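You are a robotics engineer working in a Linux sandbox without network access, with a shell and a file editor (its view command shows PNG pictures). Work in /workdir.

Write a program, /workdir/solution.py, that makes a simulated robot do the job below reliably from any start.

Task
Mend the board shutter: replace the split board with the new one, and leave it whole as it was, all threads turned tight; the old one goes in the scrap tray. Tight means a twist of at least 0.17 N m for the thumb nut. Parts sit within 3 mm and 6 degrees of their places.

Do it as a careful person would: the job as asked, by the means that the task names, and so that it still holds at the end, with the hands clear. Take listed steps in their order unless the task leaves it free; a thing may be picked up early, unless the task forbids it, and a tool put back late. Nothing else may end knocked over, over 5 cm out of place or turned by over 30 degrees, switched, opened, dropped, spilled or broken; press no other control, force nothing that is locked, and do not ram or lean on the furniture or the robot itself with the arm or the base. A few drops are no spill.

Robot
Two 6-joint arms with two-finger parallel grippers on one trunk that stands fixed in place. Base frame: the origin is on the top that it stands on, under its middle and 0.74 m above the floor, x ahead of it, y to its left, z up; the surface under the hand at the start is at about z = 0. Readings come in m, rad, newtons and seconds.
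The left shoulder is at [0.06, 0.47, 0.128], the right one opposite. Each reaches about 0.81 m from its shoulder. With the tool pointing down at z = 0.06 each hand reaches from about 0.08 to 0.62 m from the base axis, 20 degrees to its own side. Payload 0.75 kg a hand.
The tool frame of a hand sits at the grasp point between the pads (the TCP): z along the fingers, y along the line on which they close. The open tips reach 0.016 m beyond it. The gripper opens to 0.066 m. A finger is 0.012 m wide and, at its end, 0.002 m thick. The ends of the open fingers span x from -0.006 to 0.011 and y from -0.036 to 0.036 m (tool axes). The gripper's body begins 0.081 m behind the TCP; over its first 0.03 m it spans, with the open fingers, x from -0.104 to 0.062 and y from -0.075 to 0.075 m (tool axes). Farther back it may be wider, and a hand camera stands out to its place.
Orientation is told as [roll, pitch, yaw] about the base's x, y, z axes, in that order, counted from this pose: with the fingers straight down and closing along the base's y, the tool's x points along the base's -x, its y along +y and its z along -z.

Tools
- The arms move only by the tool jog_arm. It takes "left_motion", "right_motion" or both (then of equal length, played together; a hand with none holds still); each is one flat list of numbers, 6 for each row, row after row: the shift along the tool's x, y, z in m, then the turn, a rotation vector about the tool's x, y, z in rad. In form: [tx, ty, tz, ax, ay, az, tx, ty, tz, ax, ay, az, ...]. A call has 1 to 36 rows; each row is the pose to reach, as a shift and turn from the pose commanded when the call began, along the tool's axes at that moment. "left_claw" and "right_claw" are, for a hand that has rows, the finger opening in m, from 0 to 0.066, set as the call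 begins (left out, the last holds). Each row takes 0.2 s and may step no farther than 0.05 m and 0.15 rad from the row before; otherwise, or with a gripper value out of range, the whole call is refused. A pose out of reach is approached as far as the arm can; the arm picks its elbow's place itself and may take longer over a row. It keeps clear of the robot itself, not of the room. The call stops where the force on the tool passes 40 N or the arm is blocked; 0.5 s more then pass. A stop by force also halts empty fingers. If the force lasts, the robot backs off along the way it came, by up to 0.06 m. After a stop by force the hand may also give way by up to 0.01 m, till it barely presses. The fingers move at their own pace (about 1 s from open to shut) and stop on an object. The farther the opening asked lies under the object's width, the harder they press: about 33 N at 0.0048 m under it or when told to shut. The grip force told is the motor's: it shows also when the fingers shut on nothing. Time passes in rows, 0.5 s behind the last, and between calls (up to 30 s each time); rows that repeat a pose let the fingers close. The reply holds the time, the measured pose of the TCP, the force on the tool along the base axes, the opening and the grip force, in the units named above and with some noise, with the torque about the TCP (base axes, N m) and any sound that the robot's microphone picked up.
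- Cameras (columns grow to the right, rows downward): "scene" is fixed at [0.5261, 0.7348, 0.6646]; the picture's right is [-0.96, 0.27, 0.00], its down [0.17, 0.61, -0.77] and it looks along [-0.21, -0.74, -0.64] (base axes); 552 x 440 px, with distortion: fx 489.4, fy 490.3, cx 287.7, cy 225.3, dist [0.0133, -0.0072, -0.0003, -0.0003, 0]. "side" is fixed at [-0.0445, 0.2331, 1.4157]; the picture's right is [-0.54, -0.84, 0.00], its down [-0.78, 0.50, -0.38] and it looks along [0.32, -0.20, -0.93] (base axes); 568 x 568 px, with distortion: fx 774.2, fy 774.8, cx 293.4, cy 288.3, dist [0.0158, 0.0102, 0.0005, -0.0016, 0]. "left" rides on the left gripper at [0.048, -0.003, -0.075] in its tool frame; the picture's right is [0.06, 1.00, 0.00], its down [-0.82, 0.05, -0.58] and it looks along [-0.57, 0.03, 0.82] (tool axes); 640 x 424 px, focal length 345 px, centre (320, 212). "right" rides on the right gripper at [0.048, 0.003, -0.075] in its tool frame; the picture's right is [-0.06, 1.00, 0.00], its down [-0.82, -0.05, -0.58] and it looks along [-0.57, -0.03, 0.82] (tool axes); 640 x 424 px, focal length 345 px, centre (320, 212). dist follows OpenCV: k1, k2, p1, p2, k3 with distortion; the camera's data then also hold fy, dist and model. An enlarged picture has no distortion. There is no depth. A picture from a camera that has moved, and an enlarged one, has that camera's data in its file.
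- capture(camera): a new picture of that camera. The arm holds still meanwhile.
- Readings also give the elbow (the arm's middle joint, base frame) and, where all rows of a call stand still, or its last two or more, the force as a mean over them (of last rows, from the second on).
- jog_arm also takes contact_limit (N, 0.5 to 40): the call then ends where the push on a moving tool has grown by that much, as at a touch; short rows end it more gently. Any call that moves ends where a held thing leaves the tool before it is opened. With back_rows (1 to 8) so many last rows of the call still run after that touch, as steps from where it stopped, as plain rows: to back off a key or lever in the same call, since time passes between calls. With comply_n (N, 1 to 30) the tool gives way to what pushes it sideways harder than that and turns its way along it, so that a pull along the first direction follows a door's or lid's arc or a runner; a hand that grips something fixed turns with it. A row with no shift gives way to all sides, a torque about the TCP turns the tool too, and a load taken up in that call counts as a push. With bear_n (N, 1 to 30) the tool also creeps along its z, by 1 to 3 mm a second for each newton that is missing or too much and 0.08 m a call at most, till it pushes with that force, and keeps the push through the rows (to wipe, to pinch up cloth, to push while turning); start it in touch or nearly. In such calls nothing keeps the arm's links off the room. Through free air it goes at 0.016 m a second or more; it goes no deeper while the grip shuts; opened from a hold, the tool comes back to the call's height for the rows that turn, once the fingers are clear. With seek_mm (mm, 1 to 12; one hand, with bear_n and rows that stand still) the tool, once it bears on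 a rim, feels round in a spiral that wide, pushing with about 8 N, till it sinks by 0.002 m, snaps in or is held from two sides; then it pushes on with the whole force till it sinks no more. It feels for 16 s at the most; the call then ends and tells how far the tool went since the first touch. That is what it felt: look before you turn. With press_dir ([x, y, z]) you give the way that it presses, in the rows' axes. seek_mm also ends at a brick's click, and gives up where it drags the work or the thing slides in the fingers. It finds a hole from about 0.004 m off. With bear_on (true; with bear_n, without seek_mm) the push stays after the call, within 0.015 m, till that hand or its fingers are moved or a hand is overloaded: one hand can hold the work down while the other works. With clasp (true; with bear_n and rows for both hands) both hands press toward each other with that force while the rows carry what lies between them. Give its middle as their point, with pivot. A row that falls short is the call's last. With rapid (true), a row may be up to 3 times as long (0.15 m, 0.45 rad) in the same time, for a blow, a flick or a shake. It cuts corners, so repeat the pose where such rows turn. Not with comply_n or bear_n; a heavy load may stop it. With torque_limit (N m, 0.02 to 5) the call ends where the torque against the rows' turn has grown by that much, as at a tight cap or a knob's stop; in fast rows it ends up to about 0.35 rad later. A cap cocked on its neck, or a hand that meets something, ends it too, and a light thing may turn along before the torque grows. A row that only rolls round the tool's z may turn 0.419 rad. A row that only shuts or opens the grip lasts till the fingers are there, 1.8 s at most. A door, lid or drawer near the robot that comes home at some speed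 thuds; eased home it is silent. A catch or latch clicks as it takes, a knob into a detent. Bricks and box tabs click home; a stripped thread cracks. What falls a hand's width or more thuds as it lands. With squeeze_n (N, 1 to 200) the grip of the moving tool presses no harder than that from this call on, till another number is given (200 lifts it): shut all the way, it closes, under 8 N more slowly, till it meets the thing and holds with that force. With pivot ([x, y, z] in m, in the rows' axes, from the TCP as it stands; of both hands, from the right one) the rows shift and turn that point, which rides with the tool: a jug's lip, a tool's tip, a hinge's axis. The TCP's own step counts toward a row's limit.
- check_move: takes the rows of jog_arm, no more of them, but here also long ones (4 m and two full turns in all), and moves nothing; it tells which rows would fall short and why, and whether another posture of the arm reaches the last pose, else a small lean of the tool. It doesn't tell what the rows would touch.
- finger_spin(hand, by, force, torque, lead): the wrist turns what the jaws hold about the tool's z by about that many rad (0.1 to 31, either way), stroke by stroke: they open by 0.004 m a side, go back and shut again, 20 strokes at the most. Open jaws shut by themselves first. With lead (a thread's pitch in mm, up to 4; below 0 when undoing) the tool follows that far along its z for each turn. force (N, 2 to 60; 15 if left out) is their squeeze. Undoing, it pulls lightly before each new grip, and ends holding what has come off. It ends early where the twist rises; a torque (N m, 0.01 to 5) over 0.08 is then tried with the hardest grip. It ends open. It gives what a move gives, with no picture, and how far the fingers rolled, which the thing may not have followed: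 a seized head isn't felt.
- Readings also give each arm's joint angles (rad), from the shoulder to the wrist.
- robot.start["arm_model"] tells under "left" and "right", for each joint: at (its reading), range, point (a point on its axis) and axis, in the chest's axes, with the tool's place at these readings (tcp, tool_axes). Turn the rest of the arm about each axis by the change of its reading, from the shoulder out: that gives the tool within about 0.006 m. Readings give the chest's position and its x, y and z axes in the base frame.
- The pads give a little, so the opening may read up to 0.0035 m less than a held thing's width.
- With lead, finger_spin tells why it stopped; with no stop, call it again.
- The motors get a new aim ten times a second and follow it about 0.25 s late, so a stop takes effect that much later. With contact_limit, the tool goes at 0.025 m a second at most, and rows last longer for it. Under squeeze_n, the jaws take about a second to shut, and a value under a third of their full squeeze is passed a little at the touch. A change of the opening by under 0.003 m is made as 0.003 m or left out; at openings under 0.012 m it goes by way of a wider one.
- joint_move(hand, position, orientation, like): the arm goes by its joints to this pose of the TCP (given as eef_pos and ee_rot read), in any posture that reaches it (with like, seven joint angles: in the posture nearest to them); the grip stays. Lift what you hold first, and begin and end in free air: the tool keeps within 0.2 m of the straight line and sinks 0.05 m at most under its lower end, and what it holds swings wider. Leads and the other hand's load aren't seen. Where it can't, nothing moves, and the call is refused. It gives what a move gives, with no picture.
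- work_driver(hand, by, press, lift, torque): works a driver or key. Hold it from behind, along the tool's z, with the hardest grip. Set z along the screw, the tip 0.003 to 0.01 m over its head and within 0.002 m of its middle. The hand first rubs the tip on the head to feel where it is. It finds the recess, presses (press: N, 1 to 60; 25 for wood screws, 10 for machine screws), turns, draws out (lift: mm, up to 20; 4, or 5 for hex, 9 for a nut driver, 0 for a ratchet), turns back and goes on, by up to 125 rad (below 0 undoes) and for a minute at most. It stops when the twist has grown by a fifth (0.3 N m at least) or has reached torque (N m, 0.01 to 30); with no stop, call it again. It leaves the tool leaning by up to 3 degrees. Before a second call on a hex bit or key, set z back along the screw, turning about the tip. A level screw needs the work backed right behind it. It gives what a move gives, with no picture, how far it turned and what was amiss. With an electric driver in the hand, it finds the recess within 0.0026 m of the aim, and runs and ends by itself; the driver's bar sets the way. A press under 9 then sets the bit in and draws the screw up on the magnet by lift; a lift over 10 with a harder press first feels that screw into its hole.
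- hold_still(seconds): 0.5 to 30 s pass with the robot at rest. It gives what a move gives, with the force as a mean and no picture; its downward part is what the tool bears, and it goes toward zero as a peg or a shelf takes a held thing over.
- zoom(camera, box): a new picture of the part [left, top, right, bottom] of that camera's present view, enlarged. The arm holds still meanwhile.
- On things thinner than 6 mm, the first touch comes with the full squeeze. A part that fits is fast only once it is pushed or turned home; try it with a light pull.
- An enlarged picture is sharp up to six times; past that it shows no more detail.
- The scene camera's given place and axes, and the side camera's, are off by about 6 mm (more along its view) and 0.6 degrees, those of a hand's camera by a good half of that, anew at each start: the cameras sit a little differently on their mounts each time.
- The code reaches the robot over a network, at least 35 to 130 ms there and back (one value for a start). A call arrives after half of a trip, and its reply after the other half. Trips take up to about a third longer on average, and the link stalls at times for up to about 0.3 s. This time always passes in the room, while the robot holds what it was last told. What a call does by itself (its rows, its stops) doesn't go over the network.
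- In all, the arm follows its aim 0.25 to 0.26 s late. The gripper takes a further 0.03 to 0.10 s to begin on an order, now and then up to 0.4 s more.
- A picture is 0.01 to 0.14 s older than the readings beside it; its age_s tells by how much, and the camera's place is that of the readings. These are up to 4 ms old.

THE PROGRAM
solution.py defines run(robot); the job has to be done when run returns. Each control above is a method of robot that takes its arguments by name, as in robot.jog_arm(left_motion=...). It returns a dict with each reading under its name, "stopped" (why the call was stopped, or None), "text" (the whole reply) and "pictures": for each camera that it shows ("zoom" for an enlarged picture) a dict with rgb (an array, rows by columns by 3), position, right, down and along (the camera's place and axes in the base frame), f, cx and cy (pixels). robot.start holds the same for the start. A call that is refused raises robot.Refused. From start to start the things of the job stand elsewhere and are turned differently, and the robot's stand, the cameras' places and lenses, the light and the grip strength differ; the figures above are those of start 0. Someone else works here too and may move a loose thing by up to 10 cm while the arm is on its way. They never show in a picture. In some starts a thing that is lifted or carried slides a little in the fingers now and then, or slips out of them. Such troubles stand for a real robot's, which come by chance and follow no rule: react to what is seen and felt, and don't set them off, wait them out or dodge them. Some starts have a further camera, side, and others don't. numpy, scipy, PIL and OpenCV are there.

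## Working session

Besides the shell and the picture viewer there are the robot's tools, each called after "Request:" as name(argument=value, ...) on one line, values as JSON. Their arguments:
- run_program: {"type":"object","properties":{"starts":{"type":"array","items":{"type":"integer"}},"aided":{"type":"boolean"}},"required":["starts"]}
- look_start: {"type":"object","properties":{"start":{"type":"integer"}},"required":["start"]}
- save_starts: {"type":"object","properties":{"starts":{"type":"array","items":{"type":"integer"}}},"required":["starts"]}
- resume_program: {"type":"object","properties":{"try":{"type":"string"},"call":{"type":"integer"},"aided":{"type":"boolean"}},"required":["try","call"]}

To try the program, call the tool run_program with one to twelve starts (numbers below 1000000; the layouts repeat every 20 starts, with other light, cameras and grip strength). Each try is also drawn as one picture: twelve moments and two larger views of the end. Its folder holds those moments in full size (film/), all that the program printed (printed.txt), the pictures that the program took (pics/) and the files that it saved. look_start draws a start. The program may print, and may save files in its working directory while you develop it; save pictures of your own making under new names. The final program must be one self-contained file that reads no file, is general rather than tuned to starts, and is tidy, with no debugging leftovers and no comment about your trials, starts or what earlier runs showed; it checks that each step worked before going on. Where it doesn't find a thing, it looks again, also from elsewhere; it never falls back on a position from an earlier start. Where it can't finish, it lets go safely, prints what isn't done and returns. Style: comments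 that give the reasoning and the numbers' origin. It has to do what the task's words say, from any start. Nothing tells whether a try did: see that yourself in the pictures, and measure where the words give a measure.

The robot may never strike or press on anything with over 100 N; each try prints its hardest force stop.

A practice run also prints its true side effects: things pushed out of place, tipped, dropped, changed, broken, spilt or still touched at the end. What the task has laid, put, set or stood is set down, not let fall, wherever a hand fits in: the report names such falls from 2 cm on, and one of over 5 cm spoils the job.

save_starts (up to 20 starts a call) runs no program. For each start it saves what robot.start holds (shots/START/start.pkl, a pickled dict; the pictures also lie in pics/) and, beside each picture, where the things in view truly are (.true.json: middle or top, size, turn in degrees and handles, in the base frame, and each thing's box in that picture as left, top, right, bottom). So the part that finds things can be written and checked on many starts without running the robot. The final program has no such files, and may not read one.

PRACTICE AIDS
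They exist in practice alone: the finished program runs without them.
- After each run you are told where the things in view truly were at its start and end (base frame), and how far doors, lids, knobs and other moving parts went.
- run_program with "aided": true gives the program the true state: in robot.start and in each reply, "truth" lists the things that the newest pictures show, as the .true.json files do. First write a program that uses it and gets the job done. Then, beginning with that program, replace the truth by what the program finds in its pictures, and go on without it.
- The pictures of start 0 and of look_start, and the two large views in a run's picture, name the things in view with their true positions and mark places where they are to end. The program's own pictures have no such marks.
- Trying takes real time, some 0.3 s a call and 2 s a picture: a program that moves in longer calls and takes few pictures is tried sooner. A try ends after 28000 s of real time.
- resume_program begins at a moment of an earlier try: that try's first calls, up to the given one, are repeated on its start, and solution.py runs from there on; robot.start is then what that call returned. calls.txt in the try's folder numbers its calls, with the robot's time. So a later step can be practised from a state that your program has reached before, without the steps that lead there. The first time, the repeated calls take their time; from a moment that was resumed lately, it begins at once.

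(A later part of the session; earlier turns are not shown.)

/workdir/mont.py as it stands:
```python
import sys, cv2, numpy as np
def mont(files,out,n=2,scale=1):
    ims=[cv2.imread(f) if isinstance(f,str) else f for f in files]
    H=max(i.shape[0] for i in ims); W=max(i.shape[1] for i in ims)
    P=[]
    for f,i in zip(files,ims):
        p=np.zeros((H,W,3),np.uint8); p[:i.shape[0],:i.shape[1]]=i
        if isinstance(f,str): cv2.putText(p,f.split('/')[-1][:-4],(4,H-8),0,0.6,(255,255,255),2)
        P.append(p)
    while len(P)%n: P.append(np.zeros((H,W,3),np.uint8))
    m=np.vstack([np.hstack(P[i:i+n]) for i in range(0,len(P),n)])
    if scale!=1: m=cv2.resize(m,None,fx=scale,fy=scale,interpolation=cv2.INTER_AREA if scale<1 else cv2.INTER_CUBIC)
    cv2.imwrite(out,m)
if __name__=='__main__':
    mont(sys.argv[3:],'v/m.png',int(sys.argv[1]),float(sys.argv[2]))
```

```bash
cd /workdir; python3 rep.py 019 170 | grep -v "confirm new board\|held thing left"
```

```text
##### runs/019_start13 done at 1112.8
167 t421   hold far left nut 1.00 36 change [-2.6 -0.1  1.6 -0.2  3.3  0. ] hold [  3.2  -0.1 -20.1   0.2   3.3  -0. ] gap 0.0227
presses [1, 1, 1, 1, 1, 2, 1]
##### runs/019_start14 done at 1054.2
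presses [1, 1, 1, 1, 1, 2, 1]
##### runs/019_start15 done at 1079.9
225 t523   fix left 0.65 83 px 5.5 surprise [-0.1 -0.2 -0.7] [-0.7 -0.5 -0.1] at [-0.2 25.8 66.3]
presses [1, 1, 2, 1, 1, 1, 1]
##### runs/019_start16 done at 1088.2
437 t885   hold far right nut 0.94 32 change [ 0.   0.   1.9  2.4 61.6 -0. ] hold [ -0.8  -0.3 -22.2  -1.9  63.6   0. ] gap 0.0222
438 t885   hold far right nut 0.59 20 change [  1.    0.3  -2.2  -2.2 -62.9   0. ] hold [ -1.1  -0.  -20.    0.3   0.8   0. ] gap 0.0222
449 t898   hold far right nut 0.67 22 change [  0.4   0.1  -0.8   2.6 -42.5   0. ] hold [ -0.9  -0.1 -20.8   0.3   1.6   0. ] gap 0.0222
450 t898   hold far right nut 0.60 21 change [  0.9   0.2  -1.9  -1.3 -69.7   0. ] hold [ -1.   -0.  -20.4   0.6   0.4   0. ] gap 0.0222
presses [1, 1, 1, 1, 2, 2, 1]
##### runs/019_start17 done at 1079.8
presses [1, 1, 1, 1, 1, 1, 1]
##### runs/019_start18 done at 1373.4
162 t412   hold far left nut 0.18 6 change [ 0.4 -0.1  0.1 -0.  -0.  -0.1] hold [ -1.4  -0.1 -17.4   0.   -0.    0.1] gap 0.0222
162 t412   hold far left nut 1.00 35 change [ 1.6 -0.  11.6  2.7  0.4 -0. ] hold [ -2.6  -0.1 -28.9  -2.7   0.4   0. ] gap 0.0222
163 t414    ! jog_arm stopped in row 7 (left hand): the force on the tool passed its limit at 42 N (the readings are from after the stop); the commanded pose is now the m
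164 t414   hold far left nut 0.30 10 change [  3.1  -0.1 -10.6  -2.4  -1.   -0. ] hold [ -5.7  -0.1 -18.3  -0.4  -0.6   0. ] gap 0.0222
164 t414   hold far left nut 0.57 20 change [  3.4  -0.1  -5.2 -10.7 -22.4  -0. ] hold [ -5.6   0.  -23.8   7.9 -22.    0. ] gap 0.0222
165 t418    ! jog_arm stopped in row 5 (left hand): the force on the tool passed its limit at 43 N (the readings are from after the stop); the commanded pose is now the m
166 t418    ! jog_arm stopped in row 3 (left hand): the force on the tool passed its limit at 41 N (the readings are from after the stop); the commanded pose is now the m
167 t420    ! jog_arm stopped in row 3 (left hand): the force on the tool passed its limit at 42 N (the readings are from after the stop); the commanded pose is now the m
174 t429   fix left 0.17 23 px 5.8 surprise [-0.3 -2.  -0.2] [-0.3  0.3 -7.2] at [ 76.5  59.2 111.6]
174 t429   confirm far left nut 0.00 0 change [0. 0. 0. 0. 0. 0.] at [71.8 58.3 46.4  0.   0.  -1.8]
174 t429 NOT CONFIRMED far left nut
176 t433   fix left 0.47 90 px 4.6 surprise [-0.1  1.7 -0. ] [ 0.4  1.3 -0.7] at [-28.3  69.  216.9]
178 t437   fix left 0.37 70 px 3.2 surprise [-0.1  0.1 -0.2] [ 0.1  0.1 -0.5] at [-26.6  97.  217. ]
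180 t440   fix left 0.09 73 px 3.1 surprise [ 0.4 -0.   0.2] [-0.5 -0.9  0.6] at [ 21.6 110.7 224.4]
183 t453   fix left 0.15 22 px 3.3 surprise [-1.   0.1 -0.5] [0.8 1.9 0.7] at [ 66.2 102.4 111.4]
220 t540   fix left 0.09 47 px 3.1 surprise [1.  0.1 0.1] [-0.1 -1.   2.4] at [ 72.2  60.6 101.5]
231 t558   fix left 0.12 57 px 5.8 surprise [ 1.3  0.3 -2. ] [-0.4  4.5  5. ] at [-32.  104.3  95.1]
238 t569   hold left strap 0.92 88 change [ -2.1   0.    1.2   1.6 -22.9   0. ] hold [ 34.9  -0.  -15.3  -1.6 -22.9  -0. ] gap 0.0295
250 t594   fix right 0.51 43 px 15.5 surprise [-5.2  5.3 -1.1] [-0.7  0.9 14.1] at [ -31.3 -105.7   94.6]
250 t594   fix right 0.59 52 px 24.2 surprise [-7.9  8.2  4.4] [  1.6 -13.2  15.5] at [ -31.3 -105.7   94.6]
250 t594   confirm right strap 0.59 91 change [  6.1  -4.4   6.6   7.  -43.2 -13.5] at [   6.1 -109.4   50.6    7.   -43.2  -13.5]
252 t599   fix right 0.62 125 px 16.8 surprise [-3.3  4.  -0.1] [ 0.4  2.2 14.3] at [ -97.9 -145.8  219.3]
254 t604   fix right 0.51 145 px 5.2 surprise [-0.1  0.3 -0.7] [ 1.9 -0.6 -0.3] at [-100.2  -64.4  219.8]
258 t631   fix right 0.65 64 px 4.2 surprise [-0.  -0.3 -0.9] [-0.2  2.1  0.9] at [ -33.4 -111.6  100.8]
258 t631   confirm right strap 0.65 62 change [  0.8  -2.6  -3.   -7.7 -13.3   3.2] at [  -0.7 -105.6   45.1  187.4   -5.    -2.8]
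266 t659   fix right 0.65 53 px 3.9 surprise [ 0.4 -0.7  0.1] [-0.8  2.   0.2] at [ -30.9 -105.4   95. ]
287 t699   fix left 0.77 162 px 11.2 surprise [ 2.4 -3.9  3.2] [-4.9 15.7  1.4] at [ 0.4 26.1 94.6]
297 t720   hold split board 0.36 76 change [ 0.6 -0.  -0.2 -2.4 -1.2 -0.3] hold [  -27.4    -0.    -23.8    -5.2     5.5 -1570.5] gap 0.0542
297 t720   hold split board 0.41 75 change [ 1.  -0.  -0.3 -2.9 -3.3 -0.2] hold [  -27.8     0.    -23.8    -3.2     4.3 -1570.7] gap 0.0542
380 t875   fix left 0.38 54 px 4.4 surprise [-0.1 -0.8 -0.2] [-1.1  1.8 -0.1] at [ 67.6  58.8 108.9]
presses [1, 1, 1, 7, 1, 1, 1]
##### runs/019_start19 done at 1067.4
240 t558   hold new board 0.79 63 change [  0.1  -0.    1.9  -0.3 -52.9  -0.2] hold [ -24.1   -0.   -21.4  -44.2  -44.3 1569.2] gap 0.0544
355 t760   hold near left nut 0.40 14 change [ 4.  -0.   0.5  0.3 -0.6 -0. ] hold [ -4.1  -0.  -18.3  -0.3  -0.6   0. ] gap 0.022
355 t760   hold near left nut 1.00 35 change [  0.3  -0.   12.3   4.  -23.2   0. ] hold [ -0.2  -0.  -30.1  -4.  -23.2  -0. ] gap 0.022
357 t762   hold near left nut 0.29 10 change [  3.4  -0.1 -11.3  -4.   23.   -0. ] hold [ -4.1  -0.  -18.7   0.   -0.3   0. ] gap 0.022
358 t762   hold near left nut 0.29 7 change [ -0.9  -0.1 -11.9  -6.9  19.6  -0. ] hold [  0.1  -0.1 -17.8  -0.   -0.1   0. ] gap 0.022
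presses [1, 1, 1, 1, 1, 1, 1]
##### runs/019_start20 done at 1105.8
183 t448 LOST left strap the fingers are 0 mm apart
220 t530   fix right 0.54 45 px 5.4 surprise [0.2 0.7 0.2] [0.3 0.3 0.5] at [ -32.4 -104.2   82.7]
presses [1, 1, 1, 1, 2, 1, 1]
##### runs/019_start21 done at 1105.8
presses [1, 1, 1, 2, 1, 1, 1]
##### runs/019_start22 done at 1120.4
137 t346   fix left 1.00 105 px 5.0 surprise [0.3 2.6 0.7] [-1.5 -0.7 -0.1] at [ 69.7 106.  110.9]
211 t501   hold right strap 0.98 92 change [ 0.3 -0.1  2.5  1.9  3.   0.5] hold [ 32.3  -0.1 -13.7  -0.5   2.3  -2.4] gap 0.0296
presses [1, 1, 1, 1, 2, 2, 1]
##### runs/019_start23 FAILED fit and tighten the near right nut Trouble('the right arm does not reach [0.126 0.059 0.101]')
255 t580   hold new board 0.45 42 change [ -0.5   0.2   1.   -0.6 -10.2   6.8] hold [ -24.     0.3  -19.6   -5.6   -6.1 1564.1] gap 0.0546
255 t580   hold new board 0.53 55 change [  4.1   0.2   0.9 -12.8  19.5  15.7] hold [ -28.9    0.6  -18.8   27.2    7.5 1555.1] gap 0.0546
257 t586    ! jog_arm stopped in row 6 (right hand): the force on the tool passed its limit at 40 N (the readings are from after the stop); the commanded pose is now the 
260 t589   hold new board 0.08 9 change [ 0.   0.   0.8 -0.3 59.7 -0.5] hold [ -25.1   -0.1  -17.6   49.    49.  1570.8] gap 0.0559
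260 t589   hold new board 0.15 12 change [  -0.4    0.1   -2.8   -0.2 -100.5   -2.1] hold [ -23.4   -0.   -18.   -77.   -76.8 1571.6] gap 0.0559
271 t603   hold new board 0.04 4 change [-0.4  0.1  0.4 -0.4 -6.9  0.9] hold [ -24.2    0.1  -19.    -3.3   -3.4 1570. ] gap 0.0553
271 t603   hold new board 0.15 32 change [   0.3   -0.1   -1.     1.5 -260.2    5.6] hold [ -22.2    0.   -23.5 -203.5 -200.6 1555.8] gap 0.0553
277 t611   hold new board 0.01 1 change [-0.4  0.1  0.4 -0.4 -4.9  0.5] hold [ -24.2    0.   -18.9   -1.7   -1.8 1570.4] gap 0.0553
277 t611   hold new board 0.15 31 change [   0.2    0.1   -1.4   -0.3 -241.2    1.7] hold [ -22.3    0.1  -22.7 -187.2 -187.2 1561.1] gap 0.0553
284 t620   hold new board 0.03 3 change [ 0.  -0.   1.1 -0.7 57.9  0.6] hold [ -25.1   -0.1  -18.    47.9   47.3 1569.8] gap 0.0551
284 t620   hold new board 0.15 32 change [   0.1    0.1   -1.3   -0.2 -224.9    1.1] hold [ -22.5    0.   -22.4 -174.6 -174.3 1562.7] gap 0.0551
293 t631   hold new board 0.03 3 change [-0.1 -0.1  1.1 -0.6 49.1  1.1] hold [ -24.9   -0.1  -18.3   40.8   40.4 1569.5] gap 0.0551
293 t631   hold new board 0.15 29 change [  -0.    -0.    -1.1    0.9 -201.1    4.2] hold [ -22.7    0.   -22.1 -156.7 -154.7 1561. ] gap 0.0551
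304 t645   hold new board 0.04 5 change [ 0.  -0.1  1.2 -1.6 60.   1.3] hold [ -25.1   -0.1  -18.1   50.2   48.2 1569. ] gap 0.0549
304 t645   hold new board 0.15 29 change [  -0.1   -0.    -1.     0.9 -183.4    3.8] hold [ -22.8    0.   -21.7 -142.8 -140.9 1562.4] gap 0.0549
311 t654   hold new board 0.08 8 change [ 0.  -0.   1.4 -0.7 55.   1.8] hold [ -25.    -0.   -18.4   45.6   45.  1568.6] gap 0.0549
311 t654   hold new board 0.15 33 change [  -0.     0.3   -1.9   -3.1 -198.6   -3.2] hold [ -22.7    0.2  -21.2 -151.8 -156.  1568.6] gap 0.0549
322 t668   hold new board 0.05 5 change [-0.  -0.   1.1 -1.4 54.6  1.3] hold [ -25.    -0.   -18.1   45.8   44.2 1569.1] gap 0.0547
322 t668   hold new board 0.15 32 change [  -0.2    0.1   -1.4   -1.  -172.2    1.4] hold [ -22.9    0.1  -21.1 -132.6 -133.5 1565.4] gap 0.0547
333 t682   hold new board 0.04 4 change [-0.4  0.1  0.8 -0.4 -4.7  1.2] hold [ -24.2    0.   -19.2   -1.5   -1.6 1569.7] gap 0.0547
333 t682   hold new board 0.15 30 change [  -0.2   -0.    -1.     0.9 -148.9    3.1] hold [ -23.1    0.   -20.9 -115.7 -113.8 1564.7] gap 0.0547
340 t691   hold new board 0.04 4 change [-0.4 -0.1  1.  -0.3  0.1  1.7] hold [ -24.3   -0.1  -19.3    2.1    2.2 1569.2] gap 0.0547
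340 t691   hold new board 0.15 34 change [  -0.2    0.    -1.1    0.2 -143.7    2.6] hold [ -23.1    0.   -20.7 -111.1 -110.2 1565.5] gap 0.0547
351 t705   hold new board 0.03 3 change [-0.4  0.1  0.8 -0.4 -6.2  1.2] hold [ -24.2    0.1  -19.3   -2.7   -2.8 1569.7] gap 0.0546
351 t705   hold new board 0.15 31 change [  -0.3   -0.    -1.     0.7 -129.7    2.4] hold [ -23.2    0.   -20.5 -100.6  -98.9 1566.2] gap 0.0546
358 t714   hold new board 0.08 7 change [-0.4 -0.   0.7 -0.3 -2.8  1.2] hold [ -24.2   -0.   -19.1   -0.1   -0.1 1569.7] gap 0.0546
358 t714   hold new board 0.15 31 change [  -0.3   -0.    -0.9    0.8 -119.1    2.5] hold [ -23.3   -0.   -20.3  -92.3  -90.5 1566.5] gap 0.0546
369 t727   hold new board 0.14 15 change [-0.1 -0.   1.2 -0.1 58.8  3.6] hold [ -25.     0.   -18.1   48.1   48.4 1566.8] gap 0.0546
369 t727   hold new board 0.18 47 change [-3.8  0.1  1.1 -0.6 76.1 16.2] hold [ -21.3    0.5  -17.5   62.    61.5 1553.9] gap 0.0546
380 t741   hold new board 0.18 46 change [-0.4  0.1  0.7 -0.3 59.7 15.9] hold [ -24.6    0.4  -17.5   48.9   48.8 1554.5] gap 0.0544
380 t741   hold new board 0.18 43 change [-3.6 -0.1  0.2  5.6 74.5 12.1] hold [ -21.5    0.1  -16.7   55.9   65.2 1558. ] gap 0.0544
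392 t762   hold new board 0.15 35 change [ -0.4  -0.2   0.1  -0.1 -54.9  10.3] hold [ -23.8    0.   -19.8  -41.2  -40.8 1560.3] gap 0.0544
392 t762   hold new board 0.18 44 change [-2.7 -0.3 -0.5  7.2 79.9 10.2] hold [ -22.5   -0.1  -15.9   58.8   70.7 1559.8] gap 0.0544
398 t770 NOT CONFIRMED new board
456 t880 LOST left strap the fingers are 0 mm apart
486 t942   confirm left strap 0.26 50 change [  7.   -4.8   3.4  -0.2  -1.7 -43.3] at [  6.6  99.9  47.4  -0.2  -1.7 -43.3]
486 t942 NOT CONFIRMED left strap
515 t1001   confirm left strap 0.51 48 change [  1.1  -1.4   3.7   0.9 -11.9   2.2] at [  1.1 103.6  47.7   0.9 -11.9   2.2]
515 t1001 NOT CONFIRMED left strap
550 t1067   confirm far left nut 0.00 0 change [0. 0. 0. 0. 0. 0.] at [71.  59.7 43.5  2.9 -0.8 -0.2]
659 t1300   confirm far right nut 0.92 48 change [ 8.8  1.3 -1.   0.3  5.3 -0. ] at [ 81.  -58.8  42.    0.2   5.7  -1.9]
711 t1412   confirm near right nut 0.00 0 change [0. 0. 0. 0. 0. 0.] at [-71.3 -60.1  43.2  -1.2  -1.3  -0.5]
734 t1475   confirm near right nut 0.21 8 change [-0.4 -2.8 -1.4 -0.9 -0.5 -0. ] at [106.4  56.1  31.1 -15.4 631.2  44.9]
757 t1537   confirm near right nut 0.00 0 change [0. 0. 0. 0. 0. 0.] at [ 189.    27.6   38.2 -862.4  867.4 1386.7]
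780 t1602   fix right 0.59 26 px 6.1 surprise [ 0.8 -0.2 -1. ] [-3.4  0.4 -1.9] at [149.8  19.3  80. ]
780 t1602   confirm near right nut 0.11 4 change [-3.1  0.6 -2.8 -0.2 -0.7 -0. ] at [ 149.1   28.3   31.7 -850.9  844.5 1406.1]
    raise Trouble('the %s arm does not reach %s' % (self.side, np.round(H[:3, 3], 3)))
<run_path>.Trouble: the right arm does not reach [0.126 0.059 0.101]
presses [16, 1, 3, 1, 1, 1]
##### runs/019_start24 done at 1081.2
25 t70   fix right 0.87 123 px 11.1 surprise [-1.9 -3.1 -3.1] [  2.8 -12.4   9.4] at [ -71.  -108.4  103.9]
31 t78    ! jog_arm stopped in row 5 (right hand): the arm was blocked (hand on something outside); the commanded pose is now the measured one
244 t541   hold split board 0.64 77 change [ 0.3  0.   0.   0.1 -2.5 -0.7] hold [  -26.7     0.1   -18.      0.8    -0.4 -1569.1] gap 0.0541
244 t541   hold split board 0.64 77 change [ 0.3  0.   0.  -2.2 -2.6 -0.7] hold [  -26.7     0.1   -18.      2.6     1.3 -1569.1] gap 0.0541
presses [1, 1, 1, 1, 1, 1, 1]
```

```bash
cd /workdir; awk '$1>=156 && $1<=186' runs/019_start18/out.txt | cut -c1-200; ls runs/019_start18/ov_1[5-7]*; python3 mont.py 3 0.85 runs/019_start18/ov_16[0-9]* runs/019_start18/ov_17[0-6]_look*
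```

```text
159 t408   stroke turned -6.02 [ 0.3  1.1 17.3] 0.0222 -0.03 [ 0.9 -1.5  0.9]
160 t410 lifted far left nut by 17.5 [ 70.5 107.2  84.1] 0.0222 32.2 [ 1.6 -2.7 -0.4]
162 t412   hold far left nut 0.18 6 change [ 0.4 -0.1  0.1 -0.  -0.  -0.1] hold [ -1.4  -0.1 -17.4   0.   -0.    0.1] gap 0.0222
162 t412   hold far left nut 1.00 35 change [ 1.6 -0.  11.6  2.7  0.4 -0. ] hold [ -2.6  -0.1 -28.9  -2.7   0.4   0. ] gap 0.0222
162 t412   fix left 0.93 77 px 5.7 surprise [ 1.3 -1.1  0. ] [-0.1  0.7 -8.4] at [ 72.1 106.3  83.5]
163 t414    ! jog_arm stopped in row 7 (left hand): the force on the tool passed its limit at 42 N (the readings are from after the stop); the commanded pose is now the measured one
163 t414 carried far left nut [ 75.  100.1  64.1] 0.0222 [100. 100.]
164 t414   hold far left nut 0.30 10 change [  3.1  -0.1 -10.6  -2.4  -1.   -0. ] hold [ -5.7  -0.1 -18.3  -0.4  -0.6   0. ] gap 0.0222
164 t414   hold far left nut 0.57 20 change [  3.4  -0.1  -5.2 -10.7 -22.4  -0. ] hold [ -5.6   0.  -23.8   7.9 -22.    0. ] gap 0.0222
164 t414   fix left 0.02 10 px 2.8 surprise [0.  0.2 0.1] [ 0.   0.3 -0. ] at [78.6 97.9 92.8]
164 t414   fix left 0.76 65 px 18.6 surprise [-6.6  0.6 -0.3] [-2.4 18.  15.1] at [78.6 97.9 92.8]
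165 t418    ! jog_arm stopped in row 5 (left hand): the force on the tool passed its limit at 43 N (the readings are from after the stop); the commanded pose is now the measured one
166 t418    ! jog_arm stopped in row 3 (left hand): the force on the tool passed its limit at 41 N (the readings are from after the stop); the commanded pose is now the measured one
167 t420    ! jog_arm stopped in row 3 (left hand): the force on the tool passed its limit at 42 N (the readings are from after the stop); the commanded pose is now the measured one
168 t421    ! jog_arm stopped in row 3 (left hand): the held thing left the tool; the commanded pose is now the measured one
170 t424 hover [-0.2 -0.3 -0.2] [-0.7 -7.8 -4. ]
171 t425 down [ -0.4  -1.5  -2.5  11.  -15.    2.2] short 11.7 [ 0.4 -1.5 10.5]
174 t429   fix left 0.17 23 px 5.8 surprise [-0.3 -2.  -0.2] [-0.3  0.3 -7.2] at [ 76.5  59.2 111.6]
174 t429   fix left 0.85 89 px 19.3 surprise [-1.4  3.4 -8.3] [ 3.  13.9 16. ] at [ 76.5  59.2 111.6]
174 t429   confirm far left nut 0.00 0 change [0. 0. 0. 0. 0. 0.] at [71.8 58.3 46.4  0.   0.  -1.8]
174 t429 NOT CONFIRMED far left nut
176 t433   fix left 0.47 90 px 4.6 surprise [-0.1  1.7 -0. ] [ 0.4  1.3 -0.7] at [-28.3  69.  216.9]
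176 t433   fix left 0.76 165 px 19.0 surprise [ 6.7  4.2 -4.5] [-3.9 27.6 -1.9] at [-28.3  69.  216.9]
178 t437   fix left 0.37 70 px 3.2 surprise [-0.1  0.1 -0.2] [ 0.1  0.1 -0.5] at [-26.6  97.  217. ]
178 t437   fix left 0.87 183 px 18.7 surprise [ 5.6  3.9 -5.3] [-4.2 29.4 -5.9] at [-26.6  97.  217. ]
180 t440   fix left 0.09 73 px 3.1 surprise [ 0.4 -0.   0.2] [-0.5 -0.9  0.6] at [ 21.6 110.7 224.4]
180 t440   fix left 0.90 137 px 18.6 surprise [ 3.9 -1.4 -3.1] [1.4 7.8 3.1] at [ 21.6 110.7 224.4]
180 t440   scan far left nut [('0.83', 130, 56, 70.0, 105.0, 57.0, 4), ('0.83', 130, 57, 70.0, 105.0, 57.0, 4), ('0.83', 129, 56, 70.0, 105.0, 57.0, 4)]
181 t440   scan far left nut [('0.94', 49, 21, 71.0, 107.0, 52.0, 4), ('0.92', 48, 21, 71.0, 107.0, 52.0, 4), ('0.92', 48, 20, 71.0, 107.0, 52.0, 4)]
181 t440 FOUND far left nut [   71.1   107.     51.7   101.8    17.1 -2808. ]
181 t440   chose left cost 0.92 grip 8 [ 0.   0.  19.5] lean 4 0 room 5.6
183 t453   fix left 0.15 22 px 3.3 surprise [-1.   0.1 -0.5] [0.8 1.9 0.7] at [ 66.2 102.4 111.4]
183 t453   fix left 0.89 56 px 18.7 surprise [-0.1  3.6 -1. ] [ 4.7 22.4  0.9] at [ 66.2 102.4 111.4]
183 t453   confirm far left nut 0.92 48 change [ 0.5  1.8  1.7  4.3 -3.4  0. ] at [   71.1   105.1    53.4    98.     10.3 -2808.3]
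runs/019_start18/ov_162_look.jpg
runs/019_start18/ov_164_look.jpg
runs/019_start18/ov_174_confirm_far_left_nut.jpg
runs/019_start18/ov_174_look.jpg
runs/019_start18/ov_176_look.jpg
runs/019_start18/ov_178_look.jpg
```

View /workdir/v/m.png

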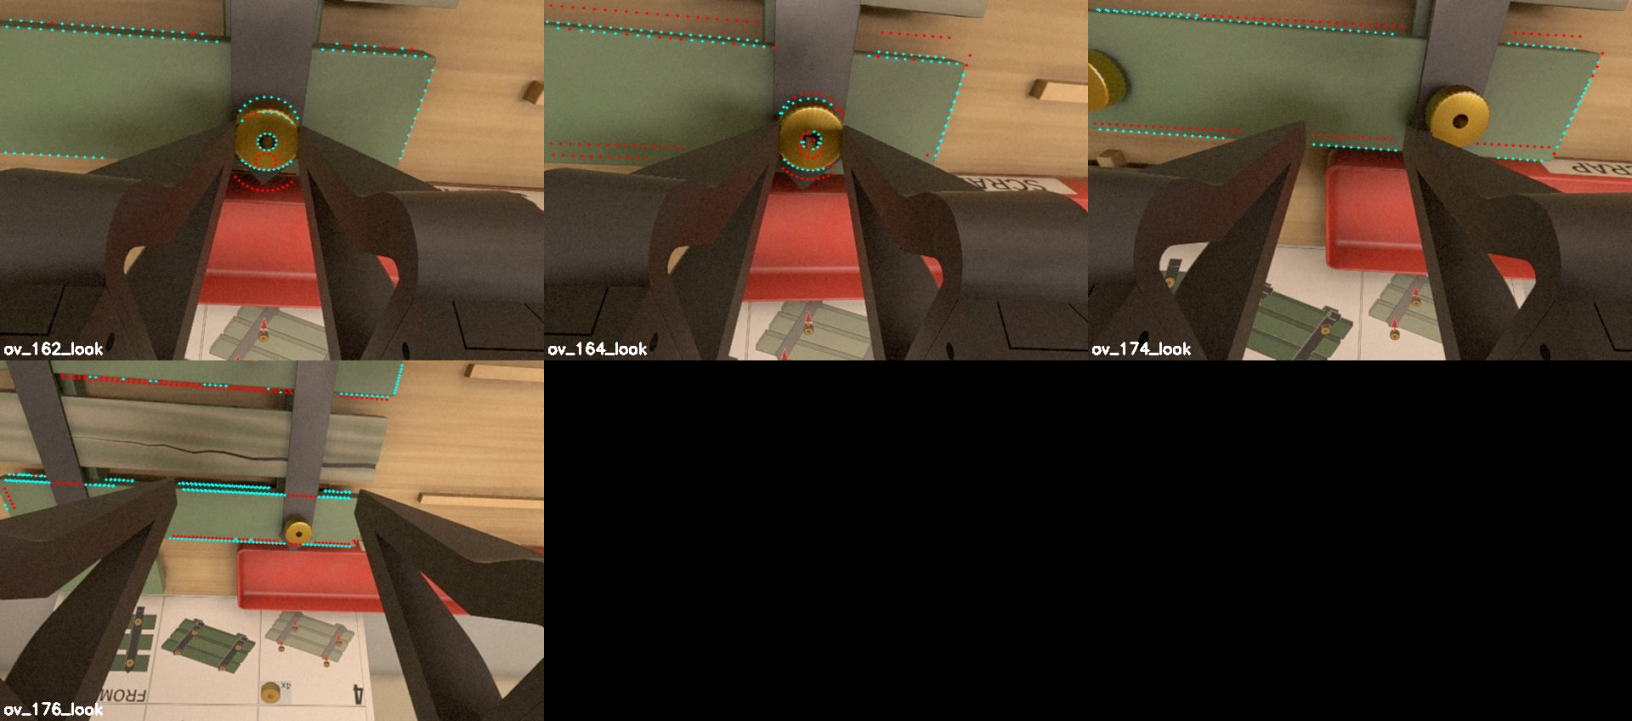

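```bash
cd /workdir; awk '$1>=246 && $1<=272' runs/019_start23/out.txt | cut -c1-200; python3 mont.py 3 0.85 runs/019_start23/ov_24[6-9]* runs/019_start23/ov_2[56][0-9]* runs/019_start23/ov_271* runs/019_start23/ov_39[28]_look*
```

```text
246 t563   fix right 0.00 0 px 13.2 surprise [0. 0. 0.] [-0. -0. -0.] at [ 170.6 -248.6   83. ]
246 t563   confirm new board 1.00 112 change [ 1.3  0.4 -1.7 -1.4 -2.3  3.3] at [ 170.6 -220.8   24.4    0.6    4.1    1.3]
250 t570 at new board [ 1.   0.6  0.3 -0.7 -0.1  0.7] [ 2.   0.2 -0.3]
252 t574 lifted new board by 19.2 [ 168.9 -245.7   58.6] 0.0542 32.9 [-0.8 -0.5 -2.3]
253 t574   hold new board 0.95 86 change [ 0.4 -0.  -0.3  0.3  2.7 -0.1] hold [ -24.7   -0.   -18.4    1.8    2.4 1570.9] gap 0.0542
253 t574   fix right 0.00 0 px 14.9 surprise [0. 0. 0.] [-0. -0. -0.] at [ 168.9 -245.7   58.6]
254 t580 carried new board [ 32.3 -45.7  60.7] 0.0546 [62. 90. 91. 91. 91. 91. 91. 91. 91.]
255 t580   hold new board 0.45 42 change [ -0.5   0.2   1.   -0.6 -10.2   6.8] hold [ -24.     0.3  -19.6   -5.6   -6.1 1564.1] gap 0.0546
255 t580   hold new board 0.53 55 change [  4.1   0.2   0.9 -12.8  19.5  15.7] hold [ -28.9    0.6  -18.8   27.2    7.5 1555.1] gap 0.0546
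255 t580   fix right 0.98 48 px 11.6 surprise [-0.8 -0.2 -1.1] [ 2.2 -4.2  2.6] at [ 30.3 -68.1  81.6]
256 t584 hover [17.7 -8.   1.6] [ -9.2 -15.6 -38.5]
257 t586    ! jog_arm stopped in row 6 (right hand): the force on the tool passed its limit at 40 N (the readings are from after the stop); the commanded pose is now the measured one
257 t586 PRESSED new board 0 [ 18.   -7.5   4.7  -3.6 -19.1 -38.4] [-1.1  0.3 -0.4]
258 t587   sunk [ 18.   -7.5   4.7  -3.6 -19.1 -38.4] [-0.9 -3.   3.2]
260 t589   hold new board 0.08 9 change [ 0.   0.   0.8 -0.3 59.7 -0.5] hold [ -25.1   -0.1  -17.6   49.    49.  1570.8] gap 0.0559
260 t589   hold new board 0.15 12 change [  -0.4    0.1   -2.8   -0.2 -100.5   -2.1] hold [ -23.4   -0.   -18.   -77.   -76.8 1571.6] gap 0.0559
260 t589   fix right 0.80 104 px 6.0 surprise [ 0.4 -1.5  1.5] [ 3.5  0.9 -3. ] at [  3.2 -26.6  62.1]
267 t598 hover [-0.6  0.1  0.4] [ 0.1  1.9 -0.5]
268 t600 PRESSED new board 0 [ 0.3  0.6  1.1  3.  -2.  -3.7] [-2.7 -4.7  9.5]
269 t601   sunk [ 0.5  0.5  0.1  1.4  3.2 -9.2] [-3.9 -6.  16.2]
271 t603   hold new board 0.04 4 change [-0.4  0.1  0.4 -0.4 -6.9  0.9] hold [ -24.2    0.1  -19.    -3.3   -3.4 1570. ] gap 0.0553
271 t603   hold new board 0.15 32 change [   0.3   -0.1   -1.     1.5 -260.2    5.6] hold [ -22.2    0.   -23.5 -203.5 -200.6 1555.8] gap 0.0553
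271 t603   fix right 0.76 98 px 5.6 surprise [-0.1  0.1  0.1] [ 0.3 -1.   3.3] at [  0.6 -25.6  61. ]
```

View /workdir/v/m.png

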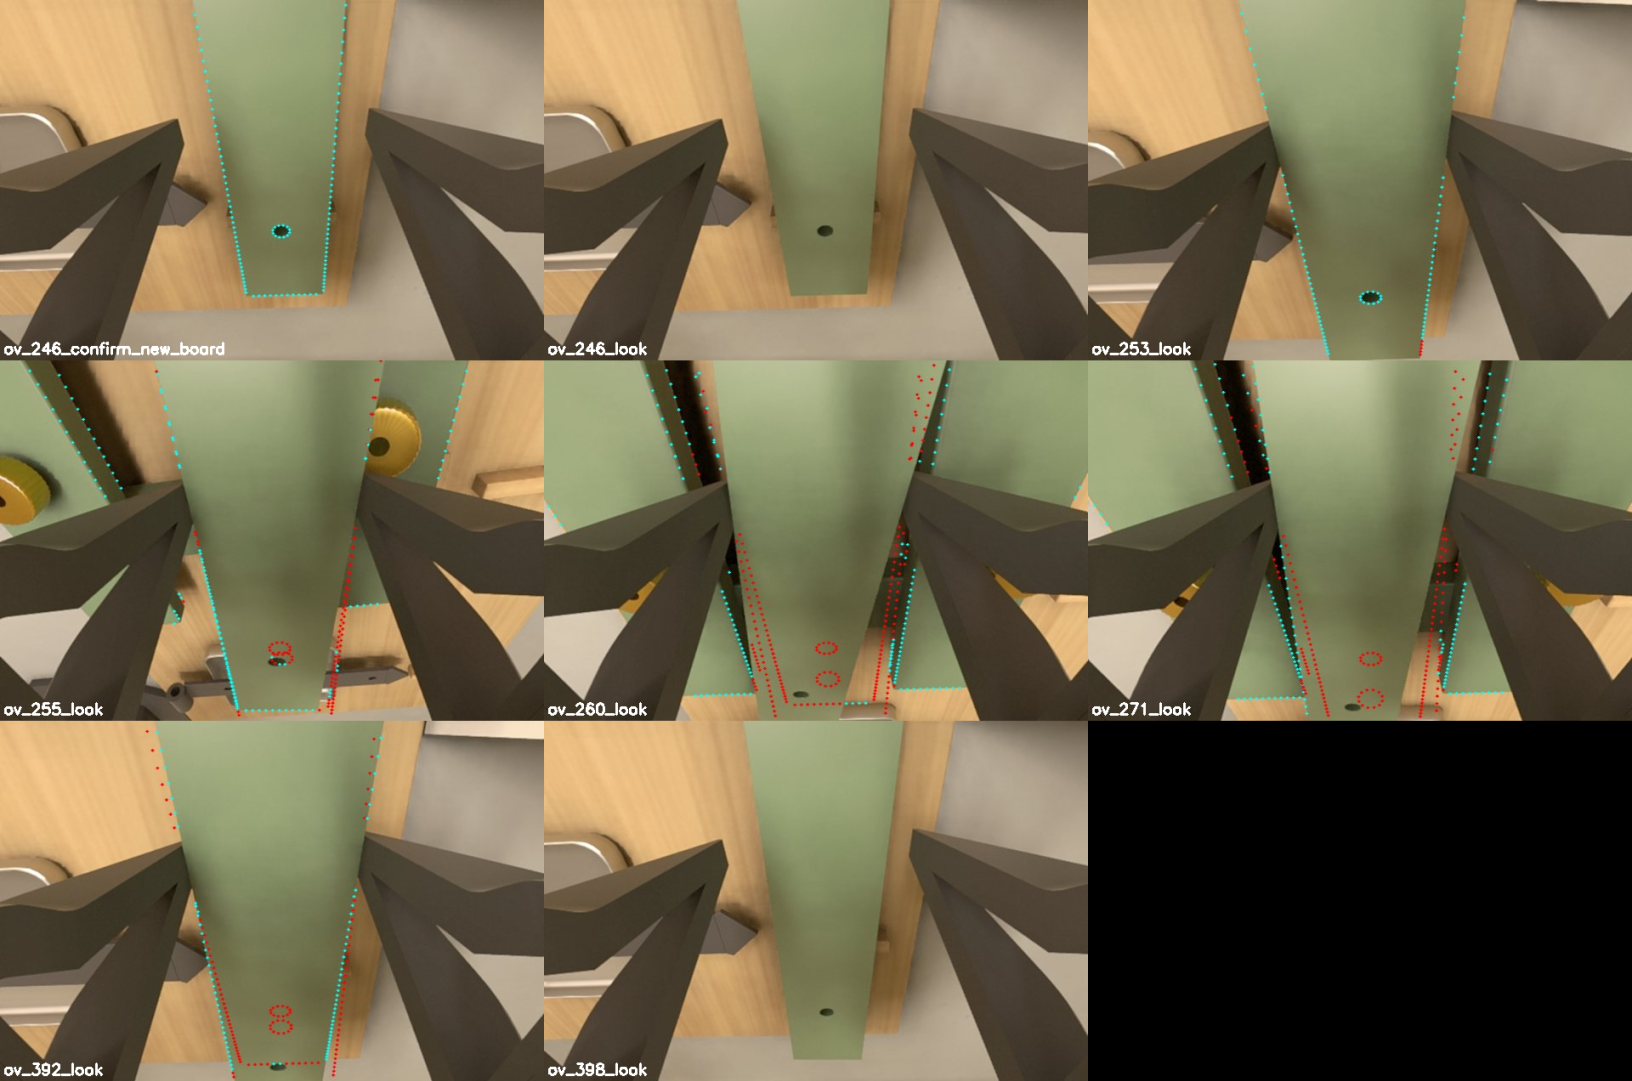

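```bash
cd /workdir; awk '$1>=396' runs/019_start23/out.txt | grep -v "fix\|stroke\|hover\|hold \|^ \[" | cut -c1-190 | awk '$1>=396 && ($1<410 || $1>452)' | grep -v " at \(near\|far\|left\|right\|new\)\|carried\|PRESSED\|seated\|down \[" | head -90; python3 mont.py 3 0.85 runs/019_start23/ov_711_look* runs/019_start23/ov_73[0-4]_scan[02]* runs/019_start23/ov_734_conf* runs/019_start23/ov_757_conf* runs/019_start23/ov_780_conf* runs/019_start23/ov_486_conf* runs/019_start23/ov_515_conf*
```

```text
398 t770   confirm new board 0.06 89 change [  0.8  -0.   -0.4  -2.3   0.1 -29.6] at [ 170.2 -220.6   23.8   -2.3    0.1  -27.4]
398 t770 NOT CONFIRMED new board
404 t781   scan new board [('0.98', 440, 51, 169.0, -272.0, 24.0, 1), ('0.98', 440, 51, 169.0, -272.0, 24.0, 1), ('0.98', 440, 51, 169.0, -272.0, 24.0, 1)]
404 t781 FOUND new board [ 169.1 -271.9   23.9   -8.9   -6.4  -36.2]
404 t781   chose right cost 0.28 grip 32 [  0. -25.  19.] lean 0 0 room 2.4
406 t796   confirm new board 1.00 116 change [-0.9  0.6  0.3 10.5  4.   6.5] at [ 168.2 -271.2   24.1    1.7   -2.5  -29.7]
454 t877 lifted left strap by 35.7 [-31.7 325.6  67. ] 0.0296 33.0 [ 0.9 -0.8 -3.6]
456 t880    ! jog_arm stopped in row 10 (left hand): the held thing left the tool; the commanded pose is now the measured one
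456 t880 LOST left strap the fingers are 0 mm apart
464 t891   scan left strap [('0.93', 311, 46, 0.0, 255.0, 22.0, 2), ('0.93', 310, 45, 0.0, 255.0, 22.0, 0), ('0.93', 310, 45, 0.0, 255.0, 22.0, 1)]
464 t891 FOUND left strap [  0.  255.1  21.9 -24.9   8.   11. ]
464 t891   chose left cost 0.34 grip 0 [-32.5   0.   12. ] lean 0 0 room 5.9
466 t913   confirm left strap 1.00 94 change [ 0.5 -1.2 -0.4  8.2  1.8 -2. ] at [  0.6 253.9  21.6 -16.7   9.8   9. ]
470 t921 lifted left strap by 35.5 [-32.4 252.8  67.6] 0.0296 32.8 [ 0.6 -0.5 -3.4]
482 t937   sunk [-0.4 -0.3 -8.  14.2  3.3 -2.1] [-1.2  2.2  1.9]
486 t942   confirm left strap 0.26 50 change [  7.   -4.8   3.4  -0.2  -1.7 -43.3] at [  6.6  99.9  47.4  -0.2  -1.7 -43.3]
486 t942 NOT CONFIRMED left strap
492 t950   scan left strap [('0.98', 315, 39, -1.0, 100.0, 53.0, 5), ('0.96', 308, 36, -1.0, 100.0, 53.0, 5), ('0.92', 298, 38, -1.0, 100.0, 55.0, 9)]
492 t950 FOUND left strap [ -0.7  99.6  53.  -60.4 -67.7 -62.4]
492 t950   chose left cost 0.37 grip 0 [-32.5   0.   12. ] lean 5 0 room 1.2
494 t972   confirm left strap 0.90 87 change [-0.1 -0.4  0.1 15.8 -8.5 -0.2] at [ -0.8  99.1  53.1 -44.9 -76.6 -61.9]
500 t982 lifted left strap by 26.1 [-35.  101.9  83.8] 0.0296 33.4 [ 1.1 -0.7 -4.1]
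511 t995   sunk [ 0.  -0.  -6.5 11.1  3.7  1.3] [-0.   1.1 -0.2]
515 t1001   confirm left strap 0.51 48 change [  1.1  -1.4   3.7   0.9 -11.9   2.2] at [  1.1 103.6  47.7   0.9 -11.9   2.2]
515 t1001 NOT CONFIRMED left strap
521 t1009   scan left strap [('0.96', 312, 38, 1.0, 103.0, 53.0, 5), ('0.96', 308, 35, 1.0, 103.0, 53.0, 6), ('0.72', 243, 37, 0.0, 103.0, 63.0, 179)]
521 t1009 FOUND left strap [  0.8 102.9  53.1 -11.2 -78.2 -12.9]
521 t1009   chose left cost 0.34 grip 0 [-32.5   0.   12. ] lean 5 0 room 1.5
523 t1031   confirm left strap 0.95 91 change [ 0.1 -0.3  0.3  4.5 -0.1 -0.4] at [  0.9 102.6  53.4  -6.6 -78.4 -13. ]
532 t1044 lifted left strap by 27.2 [-31.8 104.7  86.1] 0.0296 33.1 [-0.2  0.1 -2.9]
544 t1058   sunk [-1.2  0.7 -4.3  8.   6.   1.8] [ 0.4  1.8 -2.5]
548 t1064   confirm left strap 0.86 82 change [-0.2 -0.8  1.   1.5  5.7 -6.8] at [ -1.5 105.   45.    1.5   5.7  -6.8]
548 t1064 ===== 11 fit and tighten the far left nut cpu 123
548 t1064   chose left cost 0.65 grip 0 [ 0.   0.  19.5] lean 0 0 room 4.0
550 t1067   confirm far left nut 0.00 0 change [0. 0. 0. 0. 0. 0.] at [71.  59.7 43.5  2.9 -0.8 -0.2]
556 t1075   scan far left nut [('0.90', 139, 65, 51.0, 136.0, 43.0, 3), ('0.90', 139, 65, 51.0, 136.0, 43.0, 3), ('0.90', 138, 66, 50.0, 136.0, 43.0, 5)]
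557 t1075   scan far left nut [('0.98', 51, 25, 51.0, 137.0, 42.0, 1), ('0.72', 46, 21, 49.0, 135.0, 65.0, 174), ('0.44', 23, 9, 50.0, 132.0, 46.0, 39)]
557 t1075 FOUND far left nut [ 51.  136.8  41.7   0.    0.    0. ]
557 t1075   chose left cost 1.27 grip 4 [ 0.   0.  19.5] lean 0 0 room 2.2
559 t1087   confirm far left nut 0.73 38 change [-0.4  0.6 -0.1 -3.3  5.3 -0. ] at [ 50.6 137.4  41.6  -3.3   5.3  -0. ]
565 t1097 lifted far left nut by 21.7 [ 50.4 138.2  76.8] 0.0223 32.7 [ 1.8 -2.6 -1.1]
599 t1179    ! jog_arm stopped in row 14 (left hand): the torque grew by the amount asked; the commanded pose is now the measured one
602 t1182 tight far left nut 
606 t1186   confirm far left nut 0.96 50 change [ 0.4 -0.1  0.2  3.4 -2.7 -0. ] at [ 71.4 104.9  48.2   3.4  -2.7  -0. ]
606 t1186 ===== 12 fit and tighten the near left nut cpu 131
606 t1186   chose left cost 0.39 grip 0 [ 0.   0.  19.5] lean 0 0 room 4.8
608 t1190   confirm near left nut 1.00 52 change [ 0.1  1.3 -0.6  6.2  0.6 -0. ] at [-71.1  60.   43.7  13.8   1.7   2.8]
614 t1199 lifted near left nut by 19.4 [-71.1  61.1  74.3] 0.0223 33.2 [-0.4 -0.8 -1.8]
648 t1283    ! jog_arm stopped in row 10 (left hand): the torque grew by the amount asked; the commanded pose is now the measured one
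652 t1287 tight near left nut 
656 t1292   confirm near left nut 0.96 50 change [ 0.2 -0.5  0.4 -3.9 -1.2  0. ] at [-70.8 104.5  48.4  -3.9  -1.2   0. ]
656 t1292 ===== 13 fit and tighten the far right nut cpu 132
656 t1292   chose right cost 0.31 grip 0 [ 0.   0.  19.5] lean 0 0 room 3.4
659 t1300   confirm far right nut 0.92 48 change [ 8.8  1.3 -1.   0.3  5.3 -0. ] at [ 81.  -58.8  42.    0.2   5.7  -1.9]
659 t1300   chose right cost 0.33 grip 0 [ 0.   0.  19.5] lean 0 0 room 2.5
661 t1303   confirm far right nut 0.87 45 change [ 0.   0.2 -0.4 -2.3  3.6  0. ] at [ 81.  -58.6  41.6  -2.1   9.3  -1.8]
668 t1313 lifted far right nut by 20.8 [ 80.1 -59.2  74.9] 0.0223 32.8 [ 1.1  1.  -1.6]
702 t1400    ! jog_arm stopped in row 14 (right hand): the torque grew by the amount asked; the commanded pose is now the measured one
705 t1404 tight far right nut 
709 t1408   confirm far right nut 0.88 46 change [ 0.3 -0.6  0.3 -3.2 -3.   0. ] at [  71.3 -105.6   48.3   -3.2   -3.     0. ]
709 t1408 ===== 14 fit and tighten the near right nut cpu 133
709 t1408   chose right cost 0.12 grip 0 [ 0.   0.  19.5] lean 0 0 room 3.7
711 t1412   confirm near right nut 0.00 0 change [0. 0. 0. 0. 0. 0.] at [-71.3 -60.1  43.2  -1.2  -1.3  -0.5]
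717 t1421   scan near right nut [('0.90', 26, 5, 75.0, -110.0, 46.0, 27), ('0.79', 27, 7, 79.0, -109.0, 48.0, 40), ('0.83', 24, 4, 80.0, -109.0, 47.0, 38)]
723 t1434   scan near right nut [('0.94', 33, 8, 82.0, -107.0, 46.0, 38), ('0.97', 30, 5, 81.0, -104.0, 45.0, 35), ('0.96', 22, 4, 76.0, -102.0, 45.0, 25)]
730 t1455   scan near right nut [('0.62', 82, 39, 70.0, 108.0, 55.0, 24), ('0.58', 73, 34, 71.0, 102.0, 55.0, 23), ('0.65', 52, 21, 107.0, 59.0, 32.0, 36)]
731 t1455   scan near right nut [('0.46', 24, 11, 111.0, 73.0, 53.0, 132), ('0.23', 15, 6, 115.0, 53.0, 58.0, 129), ('0.21', 6, 2, 118.0, 70.0, 35.0, 90)]
731 t1455 FOUND near right nut [107.5  58.9  31.9 -14.6 631.8  44.7]
731 t1455   chose right cost 6.88 grip 35 [-6.2  0.  20.8] lean 25 30 room -1.4
734 t1475   confirm near right nut 0.21 8 change [-0.4 -2.8 -1.4 -0.9 -0.5 -0. ] at [106.4  56.1  31.1 -15.4 631.2  44.9]
741 t1490   scan near right nut [('0.58', 84, 41, 121.0, 64.0, 46.0, 120), ('0.52', 89, 38, 115.0, 172.0, 26.0, 83), ('0.78', 36, 12, 68.0, -98.0, 53.0, 21)]
747 t1504   scan near right nut [('0.42', 54, 21, 222.0, 112.0, 43.0, 131), ('0.42', 50, 21, 222.0, 113.0, 44.0, 132), ('0.43', 46, 18, 201.0, 53.0, 36.0, 72)]
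754 t1524   scan near right nut [('0.72', 51, 25, 189.0, 28.0, 38.0, 64), ('0.92', 23, 7, 150.0, 36.0, 21.0, 64), ('0.52', 52, 19, 258.0, -14.0, 62.0, 138)]
755 t1524   scan near right nut []
755 t1524 FOUND near right nut [ 189.    27.6   38.2 -862.4  867.4 1386.7]
755 t1524   chose right cost 10.28 grip 78 [-8.2  0.  14.8] lean 40 60 room -1.8
757 t1537   confirm near right nut 0.00 0 change [0. 0. 0. 0. 0. 0.] at [ 189.    27.6   38.2 -862.4  867.4 1386.7]
764 t1554   scan near right nut [('0.48', 75, 37, 117.0, 88.0, 52.0, 133), ('0.87', 23, 6, 67.0, -99.0, 54.0, 17), ('0.53', 61, 28, 126.0, 65.0, 38.0, 116)]
770 t1568   scan near right nut [('0.88', 7, 2, 72.0, 89.0, 54.0, 92), ('0.41', 28, 12, 152.0, 50.0, 21.0, 69), ('0.24', 42, 20, 120.0, 184.0, 65.0, 129)]
777 t1588   scan near right nut [('0.94', 45, 21, 150.0, 32.0, 30.0, 62), ('0.56', 31, 13, 200.0, 37.0, 23.0, 68), ('0.41', 38, 18, 265.0, -12.0, 55.0, 140)]
778 t1588   scan near right nut [('0.31', 19, 6, 139.0, 27.0, 42.0, 76), ('0.22', 10, 2, 134.0, 65.0, 50.0, 130), ('0.20', 12, 4, 162.0, 57.0, 46.0, 132)]
778 t1588 FOUND near right nut [ 149.7   32.2   30.2 -851.3  845.1 1405.7]
778 t1588   chose right cost 12.48 grip 88 [ 9.5  0.  10. ] lean 28 90 room -1.7
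780 t1602   confirm near right nut 0.11 4 change [-3.1  0.6 -2.8 -0.2 -0.7 -0. ] at [ 149.1   28.3   31.7 -850.9  844.5 1406.1]
787 t1618   scan near right nut [('1.00', 25, 7, 121.0, 59.0, 11.0, 56), ('0.96', 24, 7, 121.0, 57.0, 10.0, 54), ('0.48', 79, 32, 115.0, 171.0, 31.0, 93)]
788 t1618   scan near right nut [('0.42', 10, 3, 127.0, 79.0, 14.0, 48), ('0.32', 6, 1, 140.0, 79.0, 23.0, 90), ('0.32', 5, 1, 122.0, 76.0, 21.0, 91)]
788 t1618 FOUND near right nut [120.6  59.3  11.1 -19.6 978.9  36.7]
788 t1618   chose right cost 9.52 grip 64 [-8.2  0.  14.8] lean 4 60 room -2.4
789 t1630 Traceback (most recent call last):
  File "solution.py", line 1621, in run
```

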